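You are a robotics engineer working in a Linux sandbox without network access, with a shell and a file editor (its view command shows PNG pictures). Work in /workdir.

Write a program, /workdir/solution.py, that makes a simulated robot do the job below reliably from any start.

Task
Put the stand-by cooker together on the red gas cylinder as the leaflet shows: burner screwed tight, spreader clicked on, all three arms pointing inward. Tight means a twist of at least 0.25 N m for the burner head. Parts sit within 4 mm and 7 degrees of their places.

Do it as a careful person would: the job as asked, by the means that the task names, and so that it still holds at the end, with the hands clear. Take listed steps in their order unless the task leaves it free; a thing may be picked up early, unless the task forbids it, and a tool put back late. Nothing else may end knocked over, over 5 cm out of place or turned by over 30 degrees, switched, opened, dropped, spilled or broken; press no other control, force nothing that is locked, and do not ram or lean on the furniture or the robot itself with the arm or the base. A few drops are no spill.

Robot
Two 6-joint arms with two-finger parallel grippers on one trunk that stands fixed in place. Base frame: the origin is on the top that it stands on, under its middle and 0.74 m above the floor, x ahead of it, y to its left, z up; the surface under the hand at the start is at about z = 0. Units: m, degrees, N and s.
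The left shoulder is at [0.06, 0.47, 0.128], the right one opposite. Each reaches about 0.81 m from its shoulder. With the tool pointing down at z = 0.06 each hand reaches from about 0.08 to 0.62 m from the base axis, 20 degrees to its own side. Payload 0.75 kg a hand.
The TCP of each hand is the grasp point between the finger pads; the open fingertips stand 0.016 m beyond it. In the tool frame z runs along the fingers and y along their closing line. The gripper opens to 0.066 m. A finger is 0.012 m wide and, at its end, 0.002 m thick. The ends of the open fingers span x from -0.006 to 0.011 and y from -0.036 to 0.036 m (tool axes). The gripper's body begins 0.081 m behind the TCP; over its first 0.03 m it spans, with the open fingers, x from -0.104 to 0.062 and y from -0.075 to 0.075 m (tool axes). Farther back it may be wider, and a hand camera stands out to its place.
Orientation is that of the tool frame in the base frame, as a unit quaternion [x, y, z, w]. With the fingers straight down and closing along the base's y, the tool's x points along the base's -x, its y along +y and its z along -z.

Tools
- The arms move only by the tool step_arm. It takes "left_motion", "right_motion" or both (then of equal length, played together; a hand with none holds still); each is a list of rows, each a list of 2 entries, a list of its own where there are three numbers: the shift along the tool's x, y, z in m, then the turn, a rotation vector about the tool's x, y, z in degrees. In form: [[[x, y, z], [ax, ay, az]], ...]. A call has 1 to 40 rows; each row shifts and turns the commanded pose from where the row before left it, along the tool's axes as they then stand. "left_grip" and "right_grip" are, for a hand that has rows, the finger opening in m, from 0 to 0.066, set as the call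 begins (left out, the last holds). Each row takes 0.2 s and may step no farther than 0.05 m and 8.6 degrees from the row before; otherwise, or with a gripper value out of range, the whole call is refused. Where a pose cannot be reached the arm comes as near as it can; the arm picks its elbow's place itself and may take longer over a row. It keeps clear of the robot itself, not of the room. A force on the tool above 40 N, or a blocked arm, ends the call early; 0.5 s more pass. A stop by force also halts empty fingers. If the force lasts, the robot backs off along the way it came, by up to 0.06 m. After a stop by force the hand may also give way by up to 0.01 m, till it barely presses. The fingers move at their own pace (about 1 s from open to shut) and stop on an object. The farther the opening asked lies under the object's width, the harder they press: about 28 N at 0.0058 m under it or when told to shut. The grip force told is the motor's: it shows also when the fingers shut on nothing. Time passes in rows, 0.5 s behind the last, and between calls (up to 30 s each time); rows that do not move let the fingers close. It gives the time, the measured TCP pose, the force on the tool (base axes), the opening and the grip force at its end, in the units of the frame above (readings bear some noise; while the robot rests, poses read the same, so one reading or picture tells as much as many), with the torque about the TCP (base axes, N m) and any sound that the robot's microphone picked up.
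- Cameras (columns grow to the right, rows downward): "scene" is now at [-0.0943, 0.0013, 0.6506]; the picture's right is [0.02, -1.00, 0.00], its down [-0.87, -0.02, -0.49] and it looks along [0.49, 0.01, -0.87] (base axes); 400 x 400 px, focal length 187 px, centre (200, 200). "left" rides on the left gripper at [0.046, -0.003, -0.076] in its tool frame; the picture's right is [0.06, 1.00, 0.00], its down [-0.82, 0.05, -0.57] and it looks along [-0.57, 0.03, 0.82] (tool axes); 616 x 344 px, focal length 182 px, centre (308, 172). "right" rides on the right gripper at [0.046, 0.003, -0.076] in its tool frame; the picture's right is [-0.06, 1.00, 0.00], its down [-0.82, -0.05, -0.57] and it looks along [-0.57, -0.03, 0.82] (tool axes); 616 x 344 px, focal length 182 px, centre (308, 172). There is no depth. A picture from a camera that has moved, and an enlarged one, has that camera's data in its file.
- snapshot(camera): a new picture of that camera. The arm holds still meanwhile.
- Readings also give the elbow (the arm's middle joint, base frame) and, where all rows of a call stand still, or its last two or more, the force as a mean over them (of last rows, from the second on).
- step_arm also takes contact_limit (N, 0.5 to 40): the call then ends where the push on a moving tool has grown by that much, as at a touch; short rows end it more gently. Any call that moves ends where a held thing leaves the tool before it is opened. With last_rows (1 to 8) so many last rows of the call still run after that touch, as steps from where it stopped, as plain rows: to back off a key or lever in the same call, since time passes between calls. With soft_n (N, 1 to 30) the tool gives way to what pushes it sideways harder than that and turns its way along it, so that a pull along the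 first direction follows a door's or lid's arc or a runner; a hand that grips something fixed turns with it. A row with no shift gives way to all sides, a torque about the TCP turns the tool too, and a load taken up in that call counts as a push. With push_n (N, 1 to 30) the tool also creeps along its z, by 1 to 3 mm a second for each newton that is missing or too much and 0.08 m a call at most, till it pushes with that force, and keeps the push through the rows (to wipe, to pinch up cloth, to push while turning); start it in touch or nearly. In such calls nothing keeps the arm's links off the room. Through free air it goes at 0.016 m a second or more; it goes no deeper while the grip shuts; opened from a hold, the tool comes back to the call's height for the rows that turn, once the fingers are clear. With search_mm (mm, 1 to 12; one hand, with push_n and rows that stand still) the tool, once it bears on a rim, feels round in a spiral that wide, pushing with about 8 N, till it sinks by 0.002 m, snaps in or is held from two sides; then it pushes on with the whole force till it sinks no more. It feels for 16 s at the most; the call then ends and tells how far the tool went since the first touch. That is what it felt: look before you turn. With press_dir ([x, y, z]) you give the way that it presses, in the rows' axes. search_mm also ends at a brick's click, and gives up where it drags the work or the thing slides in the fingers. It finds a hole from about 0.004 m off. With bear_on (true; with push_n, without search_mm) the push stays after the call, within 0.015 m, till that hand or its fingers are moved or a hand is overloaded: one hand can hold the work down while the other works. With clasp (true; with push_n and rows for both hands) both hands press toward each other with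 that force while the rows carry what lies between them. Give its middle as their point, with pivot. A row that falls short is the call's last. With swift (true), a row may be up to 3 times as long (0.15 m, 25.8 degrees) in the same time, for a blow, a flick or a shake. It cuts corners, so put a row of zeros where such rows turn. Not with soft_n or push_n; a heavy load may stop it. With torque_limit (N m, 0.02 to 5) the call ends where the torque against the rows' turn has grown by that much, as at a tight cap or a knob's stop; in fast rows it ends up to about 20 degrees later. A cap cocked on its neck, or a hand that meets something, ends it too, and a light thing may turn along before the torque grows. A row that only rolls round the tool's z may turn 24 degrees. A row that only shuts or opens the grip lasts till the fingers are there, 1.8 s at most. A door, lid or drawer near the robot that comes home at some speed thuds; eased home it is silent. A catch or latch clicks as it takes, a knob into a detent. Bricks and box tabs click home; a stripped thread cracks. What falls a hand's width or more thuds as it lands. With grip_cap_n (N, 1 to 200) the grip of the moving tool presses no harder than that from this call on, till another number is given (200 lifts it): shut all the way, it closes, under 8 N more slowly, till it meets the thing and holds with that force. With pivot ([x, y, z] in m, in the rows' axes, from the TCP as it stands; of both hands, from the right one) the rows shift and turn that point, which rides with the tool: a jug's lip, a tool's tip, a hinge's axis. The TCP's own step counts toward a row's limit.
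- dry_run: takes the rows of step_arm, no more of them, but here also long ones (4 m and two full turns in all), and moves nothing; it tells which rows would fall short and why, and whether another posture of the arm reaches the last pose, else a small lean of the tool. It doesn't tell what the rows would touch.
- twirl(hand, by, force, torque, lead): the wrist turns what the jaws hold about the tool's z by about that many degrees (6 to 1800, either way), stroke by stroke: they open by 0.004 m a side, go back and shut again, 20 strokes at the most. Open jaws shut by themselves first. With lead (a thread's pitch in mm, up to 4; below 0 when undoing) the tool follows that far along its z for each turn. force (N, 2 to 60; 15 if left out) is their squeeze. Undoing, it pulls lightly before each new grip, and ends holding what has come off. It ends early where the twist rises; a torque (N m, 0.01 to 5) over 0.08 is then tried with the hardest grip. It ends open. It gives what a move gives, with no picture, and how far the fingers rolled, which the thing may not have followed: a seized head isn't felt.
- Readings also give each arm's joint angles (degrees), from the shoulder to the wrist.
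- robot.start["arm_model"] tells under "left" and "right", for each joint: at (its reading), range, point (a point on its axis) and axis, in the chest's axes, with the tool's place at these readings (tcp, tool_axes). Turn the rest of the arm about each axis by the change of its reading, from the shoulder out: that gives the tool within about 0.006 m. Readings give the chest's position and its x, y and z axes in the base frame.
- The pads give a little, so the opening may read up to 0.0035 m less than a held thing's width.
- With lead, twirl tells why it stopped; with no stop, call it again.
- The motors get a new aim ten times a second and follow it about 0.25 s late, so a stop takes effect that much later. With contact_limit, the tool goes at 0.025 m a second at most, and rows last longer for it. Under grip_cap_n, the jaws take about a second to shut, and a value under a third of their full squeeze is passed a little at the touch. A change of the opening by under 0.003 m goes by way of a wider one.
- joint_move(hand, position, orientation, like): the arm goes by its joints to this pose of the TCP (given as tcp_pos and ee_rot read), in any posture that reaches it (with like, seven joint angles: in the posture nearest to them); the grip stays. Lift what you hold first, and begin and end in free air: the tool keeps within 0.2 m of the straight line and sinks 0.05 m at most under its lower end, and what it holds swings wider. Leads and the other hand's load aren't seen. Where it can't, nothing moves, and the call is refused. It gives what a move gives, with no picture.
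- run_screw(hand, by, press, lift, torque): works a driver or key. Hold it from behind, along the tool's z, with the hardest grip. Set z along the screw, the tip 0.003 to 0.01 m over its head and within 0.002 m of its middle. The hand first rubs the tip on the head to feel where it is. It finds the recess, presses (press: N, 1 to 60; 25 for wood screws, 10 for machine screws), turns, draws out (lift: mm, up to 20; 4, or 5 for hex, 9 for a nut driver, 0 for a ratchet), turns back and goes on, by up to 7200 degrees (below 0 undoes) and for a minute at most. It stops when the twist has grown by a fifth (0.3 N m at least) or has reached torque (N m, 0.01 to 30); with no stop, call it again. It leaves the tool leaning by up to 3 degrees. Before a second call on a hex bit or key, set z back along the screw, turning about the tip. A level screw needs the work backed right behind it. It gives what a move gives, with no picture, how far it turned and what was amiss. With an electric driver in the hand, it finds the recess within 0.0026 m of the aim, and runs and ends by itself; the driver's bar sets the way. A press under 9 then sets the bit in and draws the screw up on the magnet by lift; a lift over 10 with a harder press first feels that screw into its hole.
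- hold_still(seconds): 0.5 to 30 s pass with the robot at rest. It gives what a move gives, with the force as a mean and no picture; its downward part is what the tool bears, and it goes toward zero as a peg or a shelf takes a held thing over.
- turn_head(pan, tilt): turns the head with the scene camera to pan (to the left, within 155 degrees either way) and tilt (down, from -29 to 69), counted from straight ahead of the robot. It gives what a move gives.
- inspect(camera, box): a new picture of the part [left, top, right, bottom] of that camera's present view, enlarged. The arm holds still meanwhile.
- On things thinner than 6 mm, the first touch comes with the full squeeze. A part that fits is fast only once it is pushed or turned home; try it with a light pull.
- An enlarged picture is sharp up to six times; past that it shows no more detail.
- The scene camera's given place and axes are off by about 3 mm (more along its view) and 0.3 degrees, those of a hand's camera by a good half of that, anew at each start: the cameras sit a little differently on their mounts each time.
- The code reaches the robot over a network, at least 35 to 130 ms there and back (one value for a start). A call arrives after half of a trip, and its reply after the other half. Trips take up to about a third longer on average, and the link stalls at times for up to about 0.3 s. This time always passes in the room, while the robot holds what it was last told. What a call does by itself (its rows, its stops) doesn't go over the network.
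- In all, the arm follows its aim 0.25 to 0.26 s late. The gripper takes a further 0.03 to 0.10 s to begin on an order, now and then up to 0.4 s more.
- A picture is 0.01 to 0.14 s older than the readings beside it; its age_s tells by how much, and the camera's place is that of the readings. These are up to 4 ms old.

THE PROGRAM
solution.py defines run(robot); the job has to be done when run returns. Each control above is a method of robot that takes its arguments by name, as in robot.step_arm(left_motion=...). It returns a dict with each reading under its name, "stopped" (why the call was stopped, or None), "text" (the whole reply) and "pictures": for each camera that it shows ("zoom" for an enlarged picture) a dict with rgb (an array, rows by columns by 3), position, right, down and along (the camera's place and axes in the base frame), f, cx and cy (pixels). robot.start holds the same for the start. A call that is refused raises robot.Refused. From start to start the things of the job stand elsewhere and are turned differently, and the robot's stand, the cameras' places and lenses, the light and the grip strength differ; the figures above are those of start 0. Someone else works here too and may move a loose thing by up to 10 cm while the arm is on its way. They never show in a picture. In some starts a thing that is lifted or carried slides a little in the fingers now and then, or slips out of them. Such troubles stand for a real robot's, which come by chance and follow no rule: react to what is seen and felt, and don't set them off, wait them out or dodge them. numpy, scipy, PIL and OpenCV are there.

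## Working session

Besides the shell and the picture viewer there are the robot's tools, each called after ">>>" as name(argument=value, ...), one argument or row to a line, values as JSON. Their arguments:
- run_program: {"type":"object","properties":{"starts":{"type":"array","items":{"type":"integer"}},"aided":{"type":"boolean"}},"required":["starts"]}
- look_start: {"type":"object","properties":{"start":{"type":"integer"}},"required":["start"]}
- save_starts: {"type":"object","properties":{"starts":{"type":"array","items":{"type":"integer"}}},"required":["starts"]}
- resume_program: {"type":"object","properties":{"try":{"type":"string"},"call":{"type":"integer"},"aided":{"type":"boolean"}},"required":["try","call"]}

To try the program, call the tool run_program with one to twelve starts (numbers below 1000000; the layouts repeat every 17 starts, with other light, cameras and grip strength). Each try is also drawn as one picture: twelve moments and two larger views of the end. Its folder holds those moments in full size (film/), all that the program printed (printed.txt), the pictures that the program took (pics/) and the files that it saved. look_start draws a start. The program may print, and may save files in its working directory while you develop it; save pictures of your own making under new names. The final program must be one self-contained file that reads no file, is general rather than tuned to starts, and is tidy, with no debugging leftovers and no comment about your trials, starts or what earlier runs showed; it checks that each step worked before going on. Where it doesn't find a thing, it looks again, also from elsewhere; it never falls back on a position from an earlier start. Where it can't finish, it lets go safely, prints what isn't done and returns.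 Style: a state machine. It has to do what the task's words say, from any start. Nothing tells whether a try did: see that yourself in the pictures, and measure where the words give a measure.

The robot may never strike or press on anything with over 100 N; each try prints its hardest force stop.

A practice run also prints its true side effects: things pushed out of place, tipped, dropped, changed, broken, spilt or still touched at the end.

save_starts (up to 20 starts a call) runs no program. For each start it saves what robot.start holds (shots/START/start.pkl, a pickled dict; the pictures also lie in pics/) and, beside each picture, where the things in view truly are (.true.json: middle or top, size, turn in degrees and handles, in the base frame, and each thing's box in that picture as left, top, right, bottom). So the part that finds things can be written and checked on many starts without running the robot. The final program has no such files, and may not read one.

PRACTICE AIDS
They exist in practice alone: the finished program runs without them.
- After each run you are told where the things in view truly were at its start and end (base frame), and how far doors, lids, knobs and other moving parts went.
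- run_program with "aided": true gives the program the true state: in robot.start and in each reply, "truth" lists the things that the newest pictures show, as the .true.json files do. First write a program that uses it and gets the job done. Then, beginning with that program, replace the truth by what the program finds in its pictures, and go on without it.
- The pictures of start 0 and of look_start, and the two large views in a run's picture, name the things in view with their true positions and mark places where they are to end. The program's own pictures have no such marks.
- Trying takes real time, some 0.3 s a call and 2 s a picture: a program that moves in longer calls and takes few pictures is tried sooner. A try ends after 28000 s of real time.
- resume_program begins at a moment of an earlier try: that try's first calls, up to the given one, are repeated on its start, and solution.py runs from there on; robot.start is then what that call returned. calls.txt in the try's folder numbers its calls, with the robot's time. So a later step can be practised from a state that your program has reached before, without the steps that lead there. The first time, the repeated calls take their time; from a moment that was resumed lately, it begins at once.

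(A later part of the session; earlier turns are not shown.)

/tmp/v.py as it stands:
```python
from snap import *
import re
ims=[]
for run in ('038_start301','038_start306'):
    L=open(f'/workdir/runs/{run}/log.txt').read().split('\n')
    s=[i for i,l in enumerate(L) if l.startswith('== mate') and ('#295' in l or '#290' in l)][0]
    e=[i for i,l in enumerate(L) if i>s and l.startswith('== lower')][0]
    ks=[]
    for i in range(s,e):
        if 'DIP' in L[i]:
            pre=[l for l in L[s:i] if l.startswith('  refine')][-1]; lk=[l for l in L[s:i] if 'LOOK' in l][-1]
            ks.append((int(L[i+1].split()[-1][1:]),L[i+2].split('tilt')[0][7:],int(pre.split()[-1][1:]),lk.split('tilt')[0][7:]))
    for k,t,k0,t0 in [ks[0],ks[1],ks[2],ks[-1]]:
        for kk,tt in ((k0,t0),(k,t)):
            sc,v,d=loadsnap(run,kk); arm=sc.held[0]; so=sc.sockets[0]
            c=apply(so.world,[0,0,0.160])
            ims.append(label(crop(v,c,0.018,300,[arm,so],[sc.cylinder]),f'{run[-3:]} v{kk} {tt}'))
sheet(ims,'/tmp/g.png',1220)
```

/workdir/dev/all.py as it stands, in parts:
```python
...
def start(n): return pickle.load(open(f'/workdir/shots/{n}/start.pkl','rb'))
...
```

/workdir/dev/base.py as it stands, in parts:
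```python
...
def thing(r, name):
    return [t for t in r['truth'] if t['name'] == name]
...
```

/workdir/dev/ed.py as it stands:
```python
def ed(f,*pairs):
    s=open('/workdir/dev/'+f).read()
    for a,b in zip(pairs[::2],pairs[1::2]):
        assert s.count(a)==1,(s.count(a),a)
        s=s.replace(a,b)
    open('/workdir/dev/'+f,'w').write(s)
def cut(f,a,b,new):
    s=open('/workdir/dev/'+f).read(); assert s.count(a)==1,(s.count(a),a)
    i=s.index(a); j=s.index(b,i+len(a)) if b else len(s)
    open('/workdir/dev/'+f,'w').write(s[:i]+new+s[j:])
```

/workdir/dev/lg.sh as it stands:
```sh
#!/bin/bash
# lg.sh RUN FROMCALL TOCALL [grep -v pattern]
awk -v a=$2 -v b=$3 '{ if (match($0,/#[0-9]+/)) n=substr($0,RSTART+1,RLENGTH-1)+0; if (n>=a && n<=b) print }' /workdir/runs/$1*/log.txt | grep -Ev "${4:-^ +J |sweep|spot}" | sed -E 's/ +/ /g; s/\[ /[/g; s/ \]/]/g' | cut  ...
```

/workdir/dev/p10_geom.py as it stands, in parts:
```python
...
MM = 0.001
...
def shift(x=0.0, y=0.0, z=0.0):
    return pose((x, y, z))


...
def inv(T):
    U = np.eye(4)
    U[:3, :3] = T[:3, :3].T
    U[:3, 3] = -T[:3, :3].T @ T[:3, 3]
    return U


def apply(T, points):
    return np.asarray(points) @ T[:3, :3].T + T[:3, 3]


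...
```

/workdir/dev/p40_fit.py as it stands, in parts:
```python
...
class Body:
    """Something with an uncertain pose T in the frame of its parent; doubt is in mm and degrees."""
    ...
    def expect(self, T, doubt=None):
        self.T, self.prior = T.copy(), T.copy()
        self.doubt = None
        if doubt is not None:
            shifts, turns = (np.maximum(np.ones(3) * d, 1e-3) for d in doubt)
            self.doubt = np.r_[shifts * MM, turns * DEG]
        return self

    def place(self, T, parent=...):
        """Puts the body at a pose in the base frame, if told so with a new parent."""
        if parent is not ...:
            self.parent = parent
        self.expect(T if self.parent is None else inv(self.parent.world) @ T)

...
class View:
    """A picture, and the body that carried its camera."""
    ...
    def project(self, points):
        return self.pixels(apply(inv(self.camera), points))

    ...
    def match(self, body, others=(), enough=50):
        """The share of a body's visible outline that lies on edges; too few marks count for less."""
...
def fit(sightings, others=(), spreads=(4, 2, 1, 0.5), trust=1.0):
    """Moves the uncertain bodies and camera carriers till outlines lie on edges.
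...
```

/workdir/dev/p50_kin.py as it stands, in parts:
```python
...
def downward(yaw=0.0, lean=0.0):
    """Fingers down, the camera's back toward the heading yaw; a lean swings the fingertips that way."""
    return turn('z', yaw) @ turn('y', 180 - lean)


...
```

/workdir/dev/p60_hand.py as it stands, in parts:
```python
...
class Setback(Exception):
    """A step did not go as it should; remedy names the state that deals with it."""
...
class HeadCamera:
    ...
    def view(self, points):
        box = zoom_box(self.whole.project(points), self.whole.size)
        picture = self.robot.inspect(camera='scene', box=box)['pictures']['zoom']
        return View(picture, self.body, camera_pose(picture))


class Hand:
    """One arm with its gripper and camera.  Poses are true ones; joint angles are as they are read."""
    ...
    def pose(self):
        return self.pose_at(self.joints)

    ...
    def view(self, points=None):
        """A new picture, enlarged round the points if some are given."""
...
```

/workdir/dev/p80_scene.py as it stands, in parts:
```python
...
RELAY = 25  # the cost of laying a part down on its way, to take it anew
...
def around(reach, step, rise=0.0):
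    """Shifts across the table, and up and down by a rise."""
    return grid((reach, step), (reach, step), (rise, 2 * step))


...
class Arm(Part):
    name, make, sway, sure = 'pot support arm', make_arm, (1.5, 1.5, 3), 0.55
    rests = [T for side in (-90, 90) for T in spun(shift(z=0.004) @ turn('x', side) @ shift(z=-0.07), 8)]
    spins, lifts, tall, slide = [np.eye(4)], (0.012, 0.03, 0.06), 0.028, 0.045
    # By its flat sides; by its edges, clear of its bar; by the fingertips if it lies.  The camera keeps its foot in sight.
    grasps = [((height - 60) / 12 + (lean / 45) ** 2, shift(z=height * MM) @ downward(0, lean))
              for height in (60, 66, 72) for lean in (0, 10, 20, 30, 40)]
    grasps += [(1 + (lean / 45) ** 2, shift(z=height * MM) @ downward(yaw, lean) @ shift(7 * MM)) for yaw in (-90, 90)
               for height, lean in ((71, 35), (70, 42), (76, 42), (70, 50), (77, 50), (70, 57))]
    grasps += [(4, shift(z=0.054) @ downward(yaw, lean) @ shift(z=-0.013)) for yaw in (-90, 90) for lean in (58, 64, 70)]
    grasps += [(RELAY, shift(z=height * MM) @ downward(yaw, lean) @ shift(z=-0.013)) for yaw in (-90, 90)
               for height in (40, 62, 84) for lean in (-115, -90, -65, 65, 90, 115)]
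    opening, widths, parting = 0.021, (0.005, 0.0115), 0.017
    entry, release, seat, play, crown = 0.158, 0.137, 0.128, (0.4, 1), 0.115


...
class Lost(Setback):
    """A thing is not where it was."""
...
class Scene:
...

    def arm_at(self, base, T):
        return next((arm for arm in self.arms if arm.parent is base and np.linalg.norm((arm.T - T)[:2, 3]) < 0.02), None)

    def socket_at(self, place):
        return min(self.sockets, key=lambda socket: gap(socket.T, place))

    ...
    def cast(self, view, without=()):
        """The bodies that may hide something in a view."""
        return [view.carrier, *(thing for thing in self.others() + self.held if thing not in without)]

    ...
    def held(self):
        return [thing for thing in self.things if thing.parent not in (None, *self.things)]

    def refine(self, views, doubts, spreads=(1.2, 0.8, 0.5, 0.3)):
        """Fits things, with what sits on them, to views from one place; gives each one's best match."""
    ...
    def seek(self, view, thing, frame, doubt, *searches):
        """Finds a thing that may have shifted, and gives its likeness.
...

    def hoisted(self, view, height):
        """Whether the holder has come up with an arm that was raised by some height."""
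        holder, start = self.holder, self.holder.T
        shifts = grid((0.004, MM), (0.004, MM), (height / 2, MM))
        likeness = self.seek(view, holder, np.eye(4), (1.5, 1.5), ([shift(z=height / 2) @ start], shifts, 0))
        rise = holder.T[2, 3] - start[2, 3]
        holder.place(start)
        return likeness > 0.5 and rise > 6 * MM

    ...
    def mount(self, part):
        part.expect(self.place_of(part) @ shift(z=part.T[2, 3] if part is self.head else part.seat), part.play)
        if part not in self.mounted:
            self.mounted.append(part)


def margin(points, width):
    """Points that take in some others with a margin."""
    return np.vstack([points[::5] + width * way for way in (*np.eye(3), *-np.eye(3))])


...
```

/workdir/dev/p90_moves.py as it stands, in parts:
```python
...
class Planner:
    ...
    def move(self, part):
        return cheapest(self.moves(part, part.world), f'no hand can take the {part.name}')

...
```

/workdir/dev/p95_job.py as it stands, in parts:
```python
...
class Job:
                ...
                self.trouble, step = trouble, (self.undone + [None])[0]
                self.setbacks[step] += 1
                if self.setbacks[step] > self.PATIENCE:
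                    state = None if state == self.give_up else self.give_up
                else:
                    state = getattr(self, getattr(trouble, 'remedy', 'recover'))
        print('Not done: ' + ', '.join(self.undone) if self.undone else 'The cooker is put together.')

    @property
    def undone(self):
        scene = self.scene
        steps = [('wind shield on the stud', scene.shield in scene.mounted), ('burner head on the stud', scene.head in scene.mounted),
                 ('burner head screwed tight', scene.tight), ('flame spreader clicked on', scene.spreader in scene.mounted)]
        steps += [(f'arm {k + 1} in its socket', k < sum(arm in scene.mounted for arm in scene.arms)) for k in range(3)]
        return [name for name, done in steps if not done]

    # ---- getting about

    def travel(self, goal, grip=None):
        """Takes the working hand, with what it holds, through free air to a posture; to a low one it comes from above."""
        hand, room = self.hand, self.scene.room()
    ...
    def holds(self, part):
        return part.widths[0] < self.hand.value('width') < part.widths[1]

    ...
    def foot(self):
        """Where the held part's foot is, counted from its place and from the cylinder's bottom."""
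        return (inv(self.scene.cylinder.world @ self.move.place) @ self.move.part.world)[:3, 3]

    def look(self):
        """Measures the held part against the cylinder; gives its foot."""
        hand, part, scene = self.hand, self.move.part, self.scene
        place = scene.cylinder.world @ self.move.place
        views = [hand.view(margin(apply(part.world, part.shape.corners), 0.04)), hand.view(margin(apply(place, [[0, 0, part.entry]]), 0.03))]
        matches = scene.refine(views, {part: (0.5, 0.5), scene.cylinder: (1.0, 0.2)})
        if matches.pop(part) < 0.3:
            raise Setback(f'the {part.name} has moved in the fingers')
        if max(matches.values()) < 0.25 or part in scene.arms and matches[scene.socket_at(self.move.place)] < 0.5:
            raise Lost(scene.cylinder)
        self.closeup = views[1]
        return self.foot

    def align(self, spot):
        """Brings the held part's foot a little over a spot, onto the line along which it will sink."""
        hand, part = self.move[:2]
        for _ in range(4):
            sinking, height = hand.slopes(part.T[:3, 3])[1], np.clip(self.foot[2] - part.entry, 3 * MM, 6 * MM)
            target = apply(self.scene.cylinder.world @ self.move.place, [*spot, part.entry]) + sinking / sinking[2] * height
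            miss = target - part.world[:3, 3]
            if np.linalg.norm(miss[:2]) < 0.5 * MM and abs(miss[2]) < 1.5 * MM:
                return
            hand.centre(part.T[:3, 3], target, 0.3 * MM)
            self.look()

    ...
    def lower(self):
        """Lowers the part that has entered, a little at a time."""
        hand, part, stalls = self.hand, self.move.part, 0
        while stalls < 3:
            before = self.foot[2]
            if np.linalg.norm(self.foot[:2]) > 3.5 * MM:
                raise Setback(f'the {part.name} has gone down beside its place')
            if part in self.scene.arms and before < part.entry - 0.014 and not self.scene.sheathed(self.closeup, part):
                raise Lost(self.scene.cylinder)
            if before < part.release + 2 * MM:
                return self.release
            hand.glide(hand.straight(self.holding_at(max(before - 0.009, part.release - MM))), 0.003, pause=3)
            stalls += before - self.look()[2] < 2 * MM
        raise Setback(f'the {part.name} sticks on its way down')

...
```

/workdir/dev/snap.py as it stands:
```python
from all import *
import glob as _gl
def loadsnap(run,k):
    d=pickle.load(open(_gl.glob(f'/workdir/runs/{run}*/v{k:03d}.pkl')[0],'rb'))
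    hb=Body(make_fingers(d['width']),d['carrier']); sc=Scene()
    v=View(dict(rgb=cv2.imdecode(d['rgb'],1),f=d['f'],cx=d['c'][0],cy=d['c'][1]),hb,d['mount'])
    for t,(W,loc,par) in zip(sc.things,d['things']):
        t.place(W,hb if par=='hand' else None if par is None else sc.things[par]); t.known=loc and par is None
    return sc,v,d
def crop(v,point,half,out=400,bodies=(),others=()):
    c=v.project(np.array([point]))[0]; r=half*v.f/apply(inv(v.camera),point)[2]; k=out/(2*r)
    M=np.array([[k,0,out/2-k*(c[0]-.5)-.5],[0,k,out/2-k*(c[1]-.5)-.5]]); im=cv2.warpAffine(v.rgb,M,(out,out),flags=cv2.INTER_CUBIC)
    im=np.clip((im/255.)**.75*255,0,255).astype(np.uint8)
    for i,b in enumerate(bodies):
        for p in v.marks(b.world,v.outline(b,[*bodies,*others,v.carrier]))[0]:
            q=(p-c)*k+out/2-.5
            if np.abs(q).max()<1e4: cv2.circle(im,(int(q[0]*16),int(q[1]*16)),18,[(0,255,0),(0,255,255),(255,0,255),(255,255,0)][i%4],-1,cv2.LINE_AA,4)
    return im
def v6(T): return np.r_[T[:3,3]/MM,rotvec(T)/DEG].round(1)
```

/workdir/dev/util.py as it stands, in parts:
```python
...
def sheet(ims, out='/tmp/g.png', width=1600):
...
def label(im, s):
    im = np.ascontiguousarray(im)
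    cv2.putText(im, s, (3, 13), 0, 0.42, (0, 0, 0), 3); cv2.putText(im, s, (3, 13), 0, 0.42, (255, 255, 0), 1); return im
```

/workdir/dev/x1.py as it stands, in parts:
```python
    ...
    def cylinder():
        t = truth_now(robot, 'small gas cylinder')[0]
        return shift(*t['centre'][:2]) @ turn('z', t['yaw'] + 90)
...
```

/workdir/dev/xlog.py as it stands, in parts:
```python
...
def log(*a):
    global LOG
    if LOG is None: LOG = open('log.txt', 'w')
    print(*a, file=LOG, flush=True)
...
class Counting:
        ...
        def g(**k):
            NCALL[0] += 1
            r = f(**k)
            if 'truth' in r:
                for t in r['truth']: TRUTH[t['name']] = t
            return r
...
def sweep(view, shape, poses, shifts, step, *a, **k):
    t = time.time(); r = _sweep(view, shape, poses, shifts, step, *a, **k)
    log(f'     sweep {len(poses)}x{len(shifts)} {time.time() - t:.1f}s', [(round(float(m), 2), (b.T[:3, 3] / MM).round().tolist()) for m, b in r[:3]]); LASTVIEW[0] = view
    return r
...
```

View /tmp/g.png

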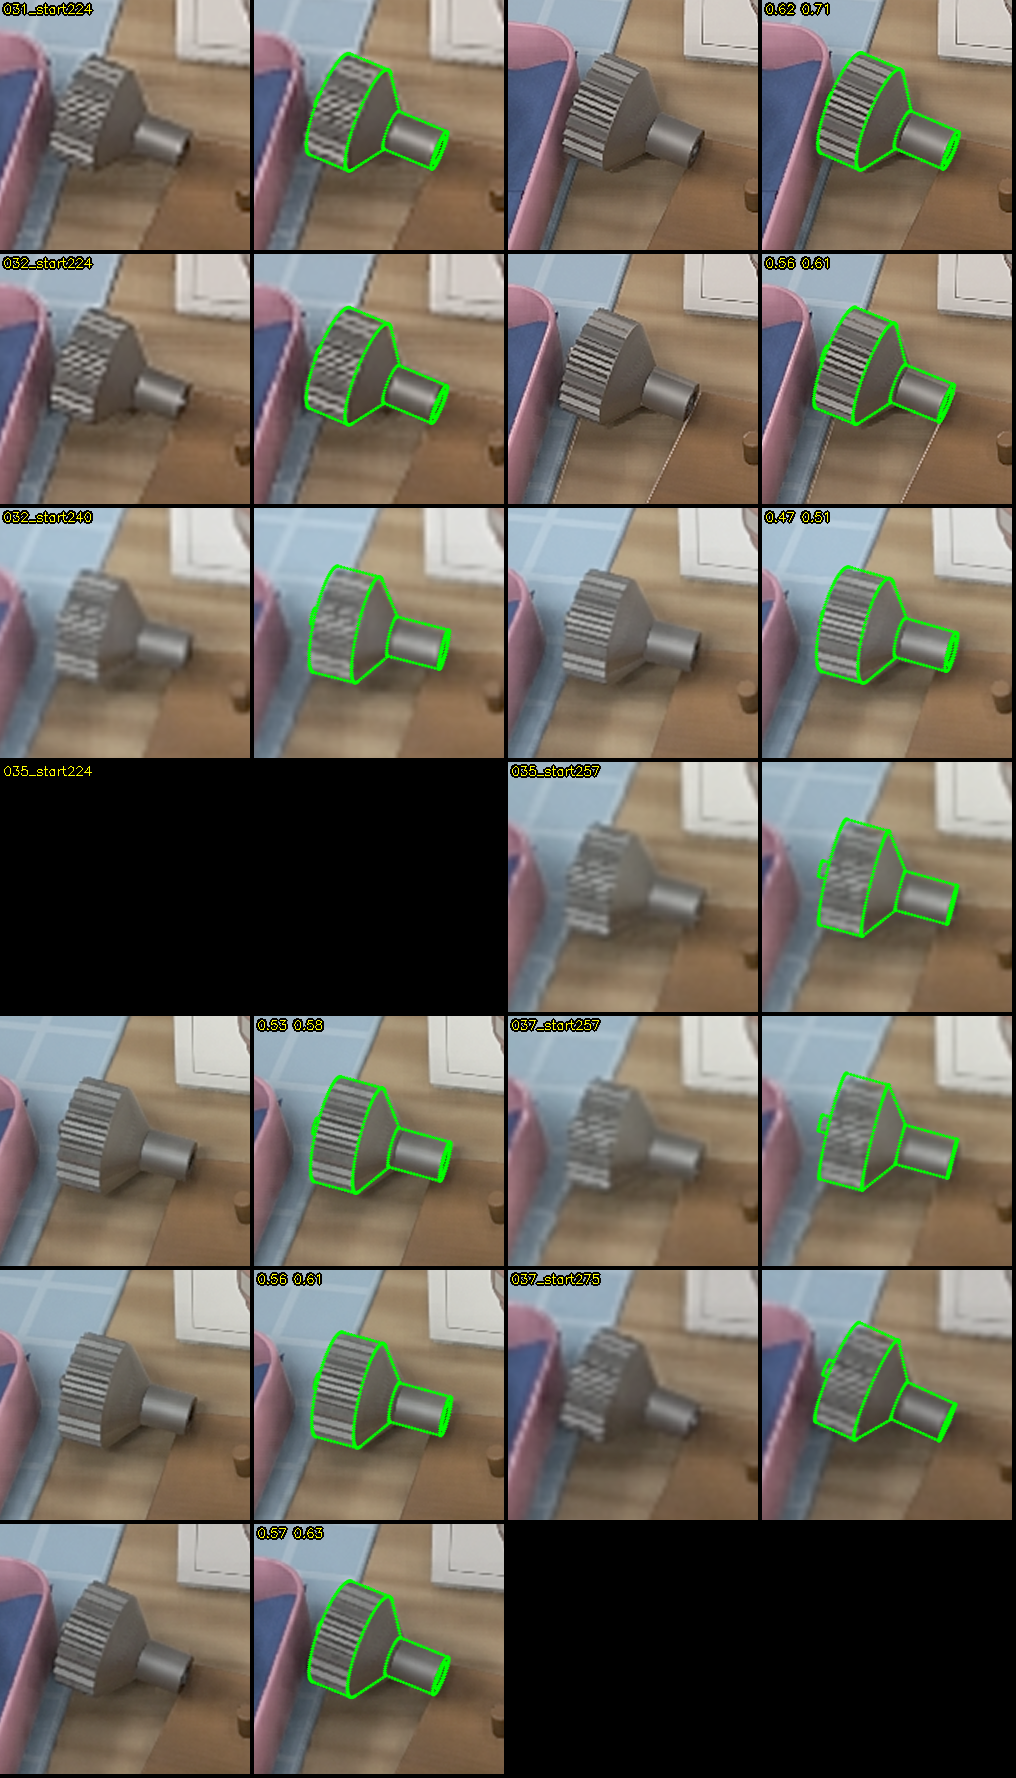

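```bash
cd /workdir/dev; cp /tmp/v.py t_v.py; python3 t_v.py && echo ok
```

```text
ok
```

View /tmp/g.png

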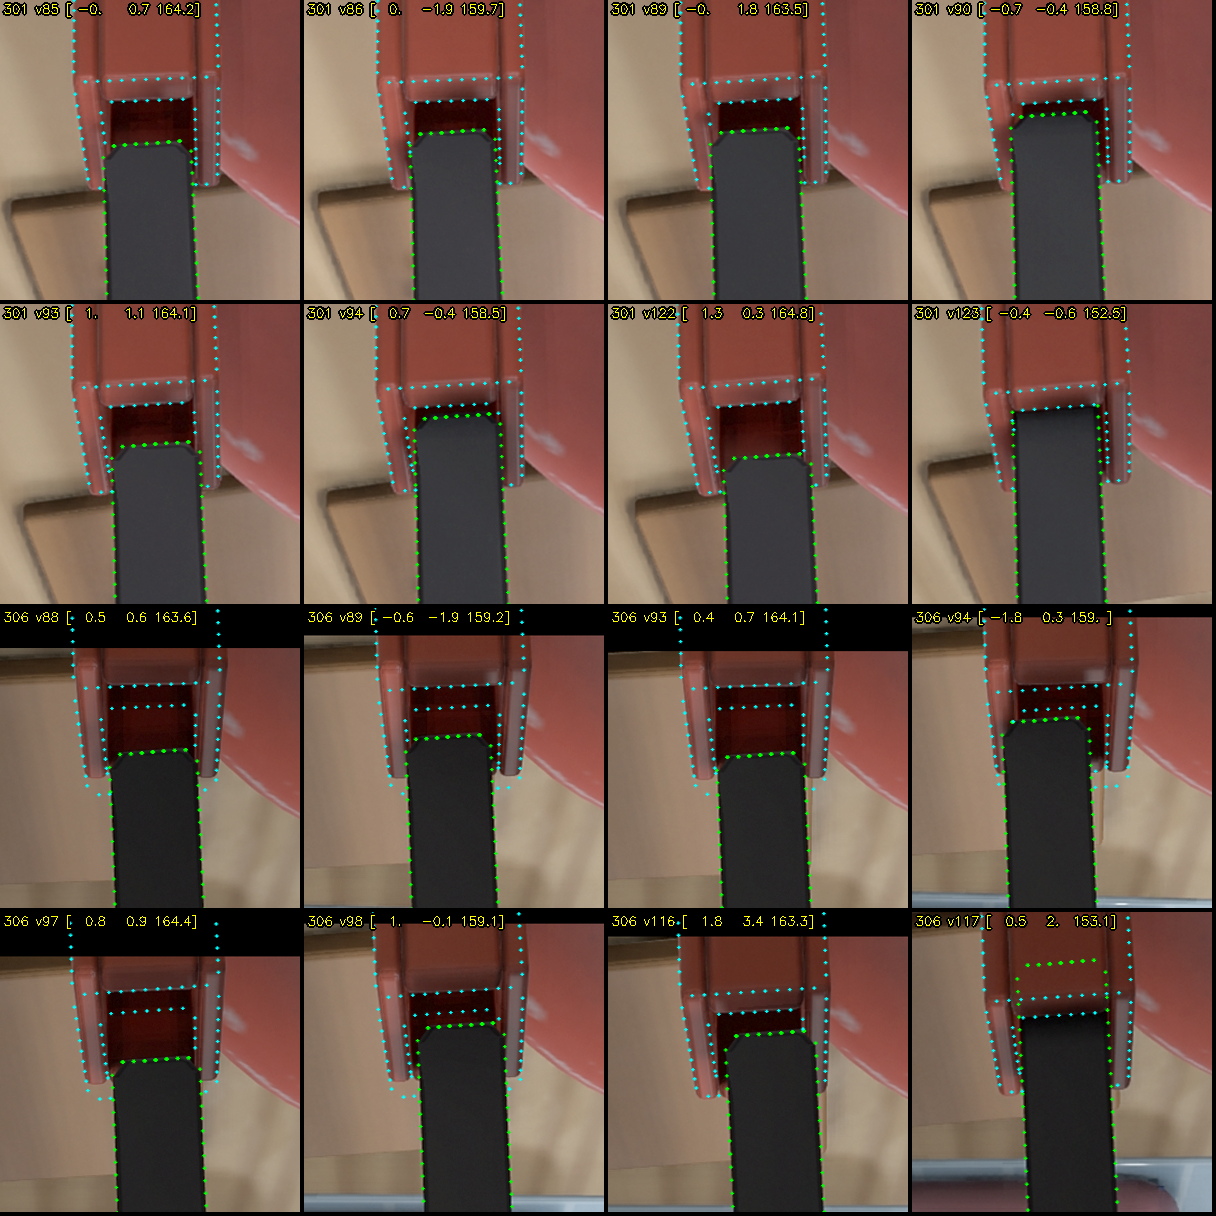

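```bash
cd /workdir/dev; cat > t_so.py <<'E'
import os; os.environ['OMP_NUM_THREADS']=os.environ['OPENBLAS_NUM_THREADS']='1'
from snap import *
import re, sys, time
from multiprocessing import Pool
cv2.setNumThreads(1)
def one(a):
    run,k,call=a
    sc,v,d=loadsnap(run,k); arm=sc.held[0]
    so=min(sc.sockets,key=lambda s:np.linalg.norm((s.world-arm.world)[:2,3])); others=sc.cast(v,[so]); W=so.world
    m0=v.match(so,others)
    stay=Body(so.shape,W,(0.7,0.2)); fit([(v,stay)],others,(1,.7,.5,.3),trust=.15)
    r=sweep(v,so.shape,[W],around(0.004,MM),0.5*MM,(0.7,0.2),others,4)
    return run,call,k,m0,v.match(stay,others),v6(inv(W)@stay.T)[:3],r[0][0],v6(inv(W)@r[0][1].T)[:3]
if __name__=='__main__':
    jobs=[]
    for d in sorted(glob.glob('/workdir/runs/03[78]_*')):
        L=open(d+'/log.txt').read().split('\n'); run=d.split('/')[-1]
        for i,l in enumerate(L):
            if l.startswith('== mate') and 'support' in l:
                e=next(j for j in range(i+1,len(L)) if L[j].startswith('=='))
                ks=[int(m.split()[-1][1:]) for m in L[i:e] if m.startswith('  refine')]
                jobs+=[(run,k,l.split()[2]) for k in ks[:2]+ks[2:-1][::4]]
    t=time.time(); R=Pool(2).map(one,jobs); print(len(R),time.time()-t)
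    for r in R:
        if np.linalg.norm(r[7][:2])>1.0 or r[3]<0.68: print(*r[:3],f'{r[3]:.2f} stay {r[4]:.2f}',r[5],f'best {r[6]:.2f}',r[7])
    print(np.percentile([r[3] for r in R],[1,5,25,50,75]))
E
python3 t_so.py
```

```text
249 93.9965467453003
037_start279 #284 88 0.87 stay 0.87 [-0.1 -0.   0.2] best 0.83 [-1.6 -0.2 -0.1]
038_start300 #281 84 0.87 stay 0.87 [-0.1 -0.   0.2] best 0.81 [-1.6 -0.2 -0. ]
038_start300 #281 85 0.87 stay 0.88 [-0.1  0.   0.2] best 0.85 [-1.6 -0.3  0. ]
038_start300 #382 125 0.26 stay 0.28 [ 0.1 -0.   0. ] best 0.25 [ 0.8 -3.  -0.2]
038_start300 #382 129 0.39 stay 0.39 [ 0.1 -0.1  0.1] best 0.54 [ 0.  -2.9 -0. ]
038_start302 #319 99 0.58 stay 0.65 [ 0.1 -0.4  0.4] best 0.72 [0.1 0.8 0.4]
038_start306 #290 87 0.72 stay 0.75 [ 0.1  0.  -0. ] best 0.88 [ 0.2  2.  -0.4]
038_start306 #290 88 0.67 stay 0.75 [ 0.1  0.1 -0.1] best 0.84 [ 0.1  2.1 -0.4]
038_start306 #290 89 0.73 stay 0.74 [ 0.1  0.1 -0.1] best 0.87 [ 0.1  2.1 -0.3]
038_start306 #290 94 0.69 stay 0.70 [ 0.  -0.1  0.1] best 0.81 [0.2 3.1 0.1]
038_start306 #290 100 0.72 stay 0.83 [ 0.1  0.9 -0.9] best 0.83 [0.3 2.2 0. ]
038_start306 #290 105 0.77 stay 0.79 [ 0.1  0.1 -0.1] best 0.84 [0.3 2.3 0.1]
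038_start307 #239 69 0.84 stay 0.84 [-0.1 -0.   0.2] best 0.86 [-1.6 -0.3  0.7]
038_start309 #428 115 0.84 stay 0.89 [ 0.1 -0.1 -0. ] best 0.89 [-0.  -1.6  0.4]
[0.6237 0.7599 0.82   0.8535 0.882 ]
```

```bash
cd /workdir/dev; ./lg.sh 038_start300 378 425 '^ +J |sweep|spot|step[0-9]' | head -50 | cut -c1-150; cat > t_v.py <<'E'
from snap import *
ims=[]
for run,ks in (('038_start300',(125,127,129,132)),('038_start302',(98,99,101,103))):
    for kk in ks:
        sc,v,d=loadsnap(run,kk); arm=sc.held[0]; so=min(sc.sockets,key=lambda s:np.linalg.norm((s.world-arm.world)[:2,3]))
        ims.append(label(crop(v,apply(so.world,[0,0,0.160]),0.022,300,[arm,so],[sc.cylinder]),f'{run[-3:]} v{kk}'))
sheet(ims,'/tmp/g.png',1220)
E
python3 t_v.py
```

```text
== carry #378 t=840 real=1800
 sight cylinder [298.4 96.6 -0.8 -0.4 -0.3 0.9] moved [5.8 -2.5 -0.8] v116
 gauge 0.94 [0.7 -0.1 -1. -0.3 0.7 0.3] -> [0.8 -0.1 -0.8 -0.4 0.9 0.4] v117
== mate #382 t=854 real=1829 right pot support arm grasp[-0. 4.5 71.6 97.5 97.5 -45.5] place[75. 0. 0. 0. 0. 180.]
 refine ['pot [0. -0. 0. 0. -0. -0.]', 'cyli [-0.5 0.2 -0.1 -0.1 0. -0.]'] ar81 cy19 sh77 he64 sp65 ar82 so84 v118
 LOOK [-0.5 2.6 160.6] tilt [0.8 -0.1 0.2]
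 ALIGN [0. 0.]
 refine ['pot [0. 0.1 -0.1 -0. -0. -0.]', 'cyli [-0.7 -0.3 0.4 -0.1 0.1 -0.1]'] ar83 cy18 sh77 he66 sp68 ar89 so88 v119
 LOOK [0.8 2.5 159.4] tilt [1.6 0.2 -0.3]
 refine ['pot [0. 0.2 -0.1 -0. -0. 0.]', 'cyli [-0.4 -0.3 0. -0.1 0.1 -0.1]'] ar85 cy19 sh76 he64 sp70 ar93 so88 v120
 LOOK [0.4 0.7 158.] tilt [1.5 1.4 -1.]
 refine ['pot [-0. 1.1 -1.3 0.1 0.1 0.]', 'cyli [0.1 -0.1 0. -0.1 0.1 -0.]'] ar84 cy15 sh76 he67 sp68 ar96 so86 v121
 LOOK [-0. 1.8 159.4] tilt [1.2 1.8 -1.3]
 refine ['pot [-0.3 0.5 -0.6 0.1 0.2 0.]', 'cyli [-0.3 -0.4 -0.2 -0. 0. -0.]'] ar87 cy14 sh78 he67 sp70 ar94 so85 v122
 LOOK [0.5 0.9 158.] tilt [1.3 2.4 -1.9]
 DIP r asked 4.5 got 0.1 aside [0.4 0.4] dq -0.14 0.05 0.06 0.44 -0.17 0.02 lag -0.03 -0.29 -0.83 0.19 0.02 -0.06
 refine ['pot [-0.1 -0.2 0.1 0.1 0.1 0.]', 'cyli [-0. 0.1 0.3 -0. -0. 0.]'] ar89 cy16 sh78 he68 sp65 ar97 so86 v123
 LOOK [-0. 0.4 157.7] tilt [1.1 2. -2.1]
 JUMP pot support arm stay 0.59 to 0.87
 gauge 0.87 [3.2 -0. -0.6 -0.2 1.1 0.1] -> [6.4 -0. 3.3 -0.3 1.5 -0.1] v124
 refine ['pot [-0.1 -0.1 0. 0.1 0. -0.1]', 'cyli [0.5 -0.1 -0.2 -0. 0. 0.]'] ar89 cy13 sh82 he67 sp69 ar62 ar78 so53 v125
 LOOK [-0.8 -0. 167.8] tilt [-0.2 0.2 -0.5]
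 ALIGN [0. 0.]
```

View /tmp/g.png

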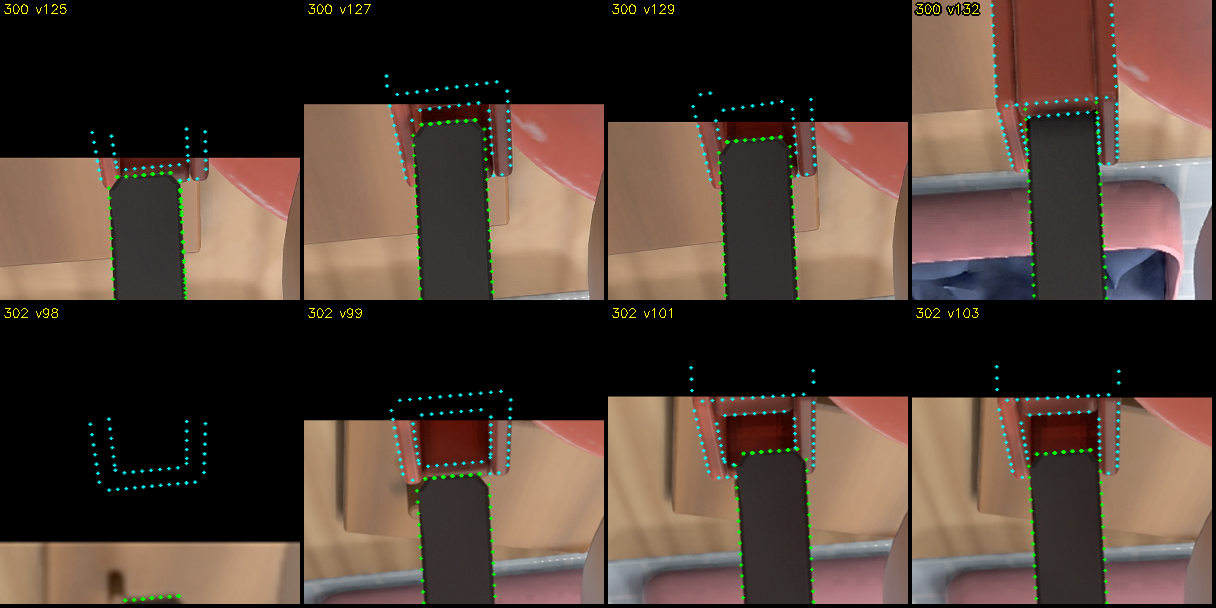

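```bash
cd /workdir/dev; cat > t_v.py <<'E'
from snap import *
st=start(0)
class R: start=st
h=Hand(R,'right'); v=View(h.picture,Body(None,np.eye(4)),h.mount); print(v.f,v.size)
for c,g in Arm.grasps:
    if c<RELAY:
        P=apply(inv(g),[[0,0,0],[0,7*MM,-6*MM],[0,-7*MM,-6*MM],[7*MM,0,-6*MM],[-7*MM,0,-6*MM]]); px=v.project(P)
        print(round(c,1),v6(g),'foot',px[0].round(),'rim top row',px[1:,1].min().round(),'dist',np.linalg.norm(P[0]-h.mount[:3,3]).round(3))
E
python3 t_v.py; cd ../runs; for r in 03[78]_*; do awk '/^== mate/{if(p)print p,n; p=""; if($0~/support/){p=$0; sub(/.*grasp/,"",p); sub(/place.*/,"",p); n=0}} /ALIGN/{n++} END{if(p)print p,n}' $r/log.txt; done | sed -E 's/ +/ /g; s/-//g; s/\[ /[/' | awk '{n=$NF; $NF=""; c[$0]++; s[$0]=s[$0]" "n} END{for(k in c) print k, c[k], ":", s[k]}' | sort
```

```text
181.8 [616 344]
0.0 [  0.   0.  60.   0. 180.   0.] foot [308. 119.] rim top row 107.0 dist 0.144
0.0 [  0.   0.  60.   0. 170.   0.] foot [307. 105.] rim top row 92.0 dist 0.14
0.2 [  0.   0.  60.   0. 160.   0.] foot [306.  91.] rim top row 76.0 dist 0.136
0.4 [  0.   0.  60.   0. 150.   0.] foot [305.  76.] rim top row 59.0 dist 0.13
0.8 [  0.   0.  60.   0. 140.   0.] foot [304.  61.] rim top row 41.0 dist 0.123
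0.5 [  0.   0.  66.   0. 180.   0.] foot [308. 116.] rim top row 105.0 dist 0.15
0.5 [  0.   0.  66.   0. 170.   0.] foot [307. 101.] rim top row 89.0 dist 0.146
0.7 [  0.   0.  66.   0. 160.   0.] foot [306.  86.] rim top row 71.0 dist 0.141
0.9 [  0.   0.  66.   0. 150.   0.] foot [305.  70.] rim top row 53.0 dist 0.134
1.3 [  0.   0.  66.   0. 140.   0.] foot [304.  53.] rim top row 33.0 dist 0.127
1.0 [  0.   0.  72.   0. 180.   0.] foot [308. 114.] rim top row 103.0 dist 0.156
1.0 [  0.   0.  72.   0. 170.   0.] foot [307.  98.] rim top row 86.0 dist 0.151
1.2 [  0.   0.  72.   0. 160.   0.] foot [306.  81.] rim top row 67.0 dist 0.146
1.4 [  0.   0.  72.   0. 150.   0.] foot [305.  64.] rim top row 47.0 dist 0.139
1.8 [  0.   0.  72.   0. 140.   0.] foot [304.  45.] rim top row 25.0 dist 0.132
1.6 [ -0.    5.7  67.  107.3 107.3 -33.8] foot [305.  68.] rim top row 51.0 dist 0.135
1.9 [ -0.    5.2  65.3 102.8 102.8 -39.5] foot [304.  58.] rim top row 39.0 dist 0.129
1.9 [ -0.    5.2  71.3 102.8 102.8 -39.5] foot [304.  49.] rim top row 30.0 dist 0.133
2.2 [ -0.    4.5  64.6  97.5  97.5 -45.5] foot [303.  44.] rim top row 22.0 dist 0.122
2.2 [ -0.    4.5  71.6  97.5  97.5 -45.5] foot [303.  32.] rim top row 9.0 dist 0.126
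2.6 [ -0.    3.8  64.1  92.8  92.8 -50.4] foot [302.  31.] rim top row 7.0 dist 0.115
1.6 [  -0.    -5.7   67.  -107.3  107.3   33.8] foot [305.  68.] rim top row 51.0 dist 0.135
1.9 [  -0.    -5.2   65.3 -102.8  102.8   39.5] foot [304.  58.] rim top row 39.0 dist 0.129
1.9 [  -0.    -5.2   71.3 -102.8  102.8   39.5] foot [304.  49.] rim top row 30.0 dist 0.133
2.2 [ -0.   -4.5  64.6 -97.5  97.5  45.5] foot [303.  44.] rim top row 22.0 dist 0.122
2.2 [ -0.   -4.5  71.6 -97.5  97.5  45.5] foot [303.  32.] rim top row 9.0 dist 0.126
2.6 [ -0.   -3.8  64.1 -92.8  92.8  50.4] foot [302.  31.] rim top row 7.0 dist 0.115
4 [ -0.   11.   60.9  92.1  92.1 -51.1] foot [303.  46.] rim top row 24.0 dist 0.118
4 [ -0.   11.7  59.7  88.   88.  -55. ] foot [302.  39.] rim top row 16.0 dist 0.113
4 [ -0.   12.2  58.4  83.7  83.7 -58.6] foot [302.  33.] rim top row 9.0 dist 0.108
4 [ -0.  -11.   60.9 -92.1  92.1  51.1] foot [303.  46.] rim top row 24.0 dist 0.118
4 [ -0.  -11.7  59.7 -88.   88.   55. ] foot [302.  39.] rim top row 16.0 dist 0.113
4 [ -0.  -12.2  58.4 -83.7  83.7  58.6] foot [302.  33.] rim top row 9.0 dist 0.108
[0. 0. 60. 0. 180. 0.]  7 :  1 1 1 1 1 1 1
[0. 0. 66. 0. 160. 0.]  5 :  2 1 2 1 1
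[0. 0. 66. 0. 170. 0.]  18 :  1 1 1 1 1 1 1 1 1 1 1 1 1 1 1 1 1 1
[0. 0. 66. 0. 180. 0.]  4 :  1 1 1 1
[0. 0. 72. 0. 140. 0.]  4 :  1 1 1 1
[0. 0. 72. 0. 150. 0.]  2 :  1 1
[0. 0. 72. 0. 160. 0.]  1 :  2
[0. 12.2 58.4 83.7 83.7 58.6]  1 :  1
[0. 3.8 64.1 92.8 92.8 50.4]  1 :  2
[0. 4.5 71.6 97.5 97.5 45.5]  13 :  1 1 1 4 2 1 2 1 7 1 3 1 1
[0. 5.2 71.3 102.8 102.8 39.5]  25 :  2 1 1 2 1 1 1 1 1 2 2 2 2 1 9 1 1 2 1 1 1 1 1 1 2
[0. 5.7 67. 107.3 107.3 33.8]  1 :  3
```

```bash
cd /workdir/dev; python3 - <<'E'
from ed import *
ed('p80_scene.py','''    @property
    def held(self):
        return [thing for thing in self.things if thing.parent not in (None, *self.things)]

''','',
'''    def arm_at(self, base, T):''','''    @property
    def held(self):
        return [thing for thing in self.things if thing.parent not in (None, *self.things)]

    def arm_at(self, base, T):''',
'''    def hoisted(self, view, height):''','''    def pinpoint(self, view, socket):
        """Shifts the cylinder till a socket fits best; its rim's inner and outer edges are easily mixed up."""
        home, before = socket.T, socket.world
        self.seek(view, socket, np.eye(4), (0.7, 0.2), ([before], around(0.004, MM), 0))
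        self.cylinder.place(pose((socket.world - before)[:3, 3]) @ self.cylinder.T)
        socket.expect(home)

    def hoisted(self, view, height):''',
'''    grasps += [(1 + (lean / 45) ** 2, shift(z=height * MM) @ downward(yaw, lean) @ shift(7 * MM)) for yaw in (-90, 90)
               for height, lean in ((71, 35), (70, 42), (76, 42), (70, 50), (77, 50), (70, 57))]
''','''    grasps += [(cost, shift(z=height * MM) @ downward(yaw, lean) @ shift(7 * MM)) for yaw in (-90, 90) for cost, height, lean in
               ((1.6, 71, 35), (1.9, 70, 42), (2.0, 76, 42), (2.3, 70, 50), (3.2, 77, 50), (3.6, 70, 57))]
''')
ed('p95_job.py','''        place = scene.cylinder.world @ self.move.place
        views = [hand.view(margin(apply(part.world, part.shape.corners), 0.04)), hand.view(margin(apply(place, [[0, 0, part.entry]]), 0.03))]
        matches = scene.refine(views, {part: (0.5, 0.5), scene.cylinder: (1.0, 0.2)})
        if matches.pop(part) < 0.3:
            raise Setback(f'the {part.name} has moved in the fingers')
        if max(matches.values()) < 0.25 or part in scene.arms and matches[scene.socket_at(self.move.place)] < 0.5:
            raise Lost(scene.cylinder)
        self.closeup = views[1]
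        return self.foot
''','''        mouth, socket = apply(scene.cylinder.world @ self.move.place, [[0, 0, part.entry]]), scene.socket_at(self.move.place)
        overview, self.closeup = hand.view(margin(apply(part.world, part.shape.corners), 0.04)), hand.view(margin(mouth, 0.03))
        by_socket = part in scene.arms and self.closeup.holds(self.closeup.project(mouth), 40).all()
        if by_socket:
            scene.pinpoint(self.closeup, socket)
        matches = scene.refine([overview, self.closeup], {part: (0.5, 0.5), scene.cylinder: (1.0, 0.2)})
        if matches.pop(part) < 0.3:
            raise Setback(f'the {part.name} has moved in the fingers')
        if max(matches.values()) < 0.25 or by_socket and matches[socket] < 0.5:
            raise Lost(scene.cylinder)
        return self.foot
''','np.clip(self.foot[2] - part.entry, 3 * MM, 6 * MM)','np.clip(self.foot[2] - part.entry, 4 * MM, 6 * MM)',
'''        while stalls < 3:''','''        while stalls < 4:''',
'''            if before < part.release + 2 * MM:''','''            if before < part.release + (2 + stalls) * MM:''')
E
cat > t_so2.py <<'E'
from t_so import *
def one(a):
    run,k,call=a
    sc,v,d=loadsnap(run,k); arm=sc.held[0]
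    so=min(sc.sockets,key=lambda s:np.linalg.norm((s.world-arm.world)[:2,3])); W=so.world
    if not v.holds(v.project(apply(W,[[0,0,.158]])),40).all(): return run,call,k,'out'
    t=time.time(); sc.pinpoint(v,so); return run,call,k,v6(inv(W)@so.world)[:3],round(time.time()-t,1)
if __name__=='__main__':
    jobs=[]
    for d in sorted(glob.glob('/workdir/runs/03[78]_*')):
        L=open(d+'/log.txt').read().split('\n'); run=d.split('/')[-1]
        for i,l in enumerate(L):
            if l.startswith('== mate') and 'support' in l:
                e=next(j for j in range(i+1,len(L)) if L[j].startswith(('== release','== recover')))
                ks=[int(m.split()[-1][1:]) for m in L[i:e] if m.startswith('  refine')]
                jobs+=[(run,k,l.split()[2]) for k in ks[:2]+ks[2:][::3]]
    R=Pool(2).map(one,jobs); print(len(R))
    for r in R:
        if isinstance(r[3],str) or np.linalg.norm(r[3])>0.8: print(*r)
    print(np.std([r[3] for r in R if not isinstance(r[3],str)],0))
E
python3 t_so2.py; python3 t_plan.py 0 11 12 13 | grep -v 'leaflet True' | cut -c1-200
```

```text
345
038_start302 #319 99 out
038_start306 #290 87 [ 0.2  2.1 -0.2] 0.2
038_start306 #290 88 [ 0.2  2.2 -0.2] 0.2
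038_start306 #290 89 [ 0.2  2.2 -0.2] 0.2
038_start306 #290 93 [ 0.1  2.1 -0.3] 0.2
038_start306 #290 97 [ 0.1  2.1 -0.2] 0.2
038_start306 #290 101 [ 0.2  2.2 -0.1] 0.2
038_start306 #290 109 [ 0.1  0.7 -0.7] 0.2
[0.0741 0.2918 0.1277]
0 lsh> L0 [e113 r0 p55>e71 r-0 p93] lhe> L20 [e73 r17 p58>e72 r11 p76] TURN l L0 320 e49 r-0 p101 lsp> L10 [e113 r-8 p45>e57 r-1 p91] rF0>2 L10 [e106 r8 p58>e61 r0 p87] rE2>0 L42 [e130 r-52 p58>e52 r3
11 lsh> L0 [e139 r0 p49>e74 r-0 p92] lhe> L30 [e57 r6 p47>e87 r-29 p77] TURN l L0 320 e73 r-0 p92 lsp> L-10 [e71 r11 p70>e76 r-7 p87] rF0>2 L20 [e102 r18 p52>e57 r-3 p78] lF0*>1 L0 [e65 r-0 p92>e92 r0
12 lsh> L0 [e133 r0 p50>e74 r-0 p92] rhe> L20 [e89 r21 p57>e60 r-1 p77] TURN l L0 320 e59 r-0 p97 lsp> L10 [e114 r12 p47>e65 r-1 p88] rF0>2 L10 [e104 r8 p59>e70 r-5 p85] rE2>0 L42 [e132 r-54 p54>e83 r
13 lsh> L0 [e105 r0 p58>e76 r-0 p91] lhe> L10 [e88 r-6 p57>e73 r5 p85] TURN l L0 320 e65 r-0 p95 lsp> L10 [e129 r-8 p40>e71 r-0 p87] rF0>2 L30 [e87 r30 p56>e63 r-3 p64] lF0*>1 L0 [e59 r-0 p94>e86 r0 p
```

```bash
cd /workdir/runs; for r in 300 310; do n=$(grep -n '^!! lift' 038_start$r/log.txt | head -1 | cut -d: -f1); sed -n "$((n-22)),$((n))p" 038_start$r/log.txt | grep -v -E '^ +J |sweep' | sed -E 's/ +/ /g' | cut -c1-170; echo; done; grep -E 'orient|calibrated|spot cyl' 038_start309/log.txt | sed -E 's/ +/ /g' | cut -c1-150 | head -24
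```

```text
 sight arm holder [ 299.5 -144.1 2.9 0.1 0.7 88.2] moved [-4.5 1.2 -0.4] v106
 #343 r step5 t=770 p=[ 254.8 -140.6 126. ] F=[ 0.1 -4.4 -0.3] tw=-0.01 r=117.8 w=21.2 
 #344 r step10 t=772 p=[ 279.1 -143.3 103.4] F=[0.2 0.7 3.9] tw=-0.05 r=119.4 w=21.2 
 refine ['arm [ 0.1 -0.6 -0.3 0.1 -0.2 0.1]'] ho75 ar94 v107
 #346 r step8 t=775 p=[ 296.3 -144.3 88.1] F=[-1.2 -0.5 2.5] tw=-0.03 r=121.8 w=21.2 
 refine ['arm [-0.2 -0.4 -0.3 -0.2 -0.1 0.1]'] ho75 ar87 v108
 #348 r step1 {'right_grip': 0} t=777 p=[ 296.5 -144.3 88.2] F=[-0.8 -0.7 3.1] tw=-0.04 r=121.9 w=9.2 
== lift #348 t=777 real=1637
 #349 r step6 t=778 p=[ 296.3 -144.7 100.1] F=[ 0.3 0. -3.8] tw=0.02 r=119.6 w=9.2 
 JUMP pot support arm stay 0.62 to 0.97
 gauge 0.97 [-0.9 -0. -0.3 -0. 0.1 -0. ] -> [ 8. -0.1 6.5 -0. 2. -0. ] v109
 #351 r step5 t=786 p=[ 296.5 -144.5 100.3] F=[-0.6 -2.3 1. ] tw=0.02 r=119.5 w=9.2 
 #352 r step1 {'right_grip': 0.017} t=787 p=[ 296.5 -144.4 100.3] F=[-0.5 -3.4 1.3] tw=0.04 r=119.5 w=17.2 
 #353 r step9 t=789 p=[ 254.8 -142.5 136.5] F=[ 1.1 1.7 -3.8] tw=-0.01 r=116.8 w=17.2 
!! lift Setback('the pot support arm slid in the fingers')

 sight arm holder [ 369.9 -227.5 2.5 0.2 0.1 74.2] moved [ 1.5 0.3 -0.4] v085
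 #279 r step5 t=620 p=[ 413.5 -240.2 131.2] F=[-2.6 -0.5 1.1] tw=-0.04 r=-144.1 w=21.0 
 #280 r step11 t=623 p=[ 389.8 -233.9 106.1] F=[10.5 4.2 -0.5] tw=0.01 r=-145.9 w=21.0 
 refine ['arm [-0. 0.2 0.1 0.1 -0.1 -0.1]'] ho77 ar58 v086
 #282 r step8 t=626 p=[ 376.1 -230.4 88.6] F=[ 8.5 3.7 -1.5] tw=0.01 r=-147.0 w=21.0 
 refine ['arm [-0. 0.2 -0.3 0.1 -0.1 -0.2]'] ho77 ar71 v087
 #284 r step1 {'right_grip': 0} t=627 p=[ 376.2 -230.2 89. ] F=[9.5 2.8 0.6] tw=0.06 r=-147.1 w=8.9 
== lift #284 t=627 real=1362
 #285 r step6 t=629 p=[ 376.7 -230.1 101.9] F=[ 0.6 0.6 -6. ] tw=-0.02 r=-146.3 w=9.0 
 JUMP pot support arm stay 0.5 to 0.84
 gauge 0.84 [-1.2 -0. 1.6 0. 0.2 0. ] -> [ 8.3 -0.1 10.4 -0.4 -3. 0.5] v088
 #287 r step5 t=635 p=[ 377.2 -230. 103. ] F=[1.5 1. 0.4] tw=-0.01 r=-146.3 w=9.0 
 #288 r step1 {'right_grip': 0.017} t=636 p=[ 377.2 -230. 103. ] F=[-2.6 -0.3 -0.3] tw=-0.03 r=-146.3 w=17.3 
 #289 r step9 t=638 p=[ 415.3 -242.1 148.1] F=[-8.8 -2.4 -1.9] tw=-0.02 r=-143.7 w=17.3 
!! lift Setback('the pot support arm slid in the fingers')

 spot cylinder True [331.6 5.6 -4.7 0. -0.2 0.1]
 orient 0.23 [ 1.2 -0.2 9.1 5.1 13. 3.6] v001
 orient 0.28 [30.4 -1.6 11.7 11.7 -0.6 6.2] v002
 orient 0.28 [ 5.3 -13.2 11.6 -4.4 -3.2 1.6] v003
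 orient 0.23 [ 33.2 7.9 -17.7 3. 3.5 6. ] v004
 calibrated right inf [0. 0. 0. 0. 0. 0. 0. 0. 0. 0. 0. 0.] mount [-0.2 0.3 -0.2 -0.1 -0.1 0. ]
!! calibrate Setback('the right hand could not be calibrated')
 spot cylinder True [418.1 30.3 -3.5 0.1 -0.4 -0.6]
 orient 0.74 [ 0.6 -3.7 -8.2 1.1 -2. -0.2] v005
 orient 0.77 [ 3.6 1.9 0.3 0.2 -0.3 -0.4] v006
 orient 0.74 [ 1. 1.6 -0.5 0.5 -0.2 -0.2] v007
 orient 0.69 [ 3.5 1.3 -0.4 0.3 -1. -0.1] v008
 calibrated right 2.9 [-1. -0.3 0.6 1.7 -1.2 -1.6 0.6 -0.2 -0.8 -3.5 -1.1 -0.4] mount [-0.2 0.4 -0.4 -0.1 -0. 0. ]
 orient 0.7 [ -6.8 4.9 -12.2 -1.4 -4.1 1.2] v009
 orient 0.74 [ 0.6 -1.5 -0.2 -0.4 -0.4 -0.4] v010
 orient 0.7 [ 0.8 -0.8 0.1 -0.1 0. 0. ] v011
 orient 0.63 [ 0.3 -0. -0.9 0.2 -0.4 0.2] v012
 calibrated left 1.1 [-0.9 -0.4 -0.2 3.7 -1. -1.7 0.3 0. -0.3 0.2 4.3 -0.5] mount [-0.4 -0.9 -3.4 0.1 -0.1 -0.1]
 spot cylinder True [421.3 33.6 -6.7 -0.2 0.6 -20. ]
```

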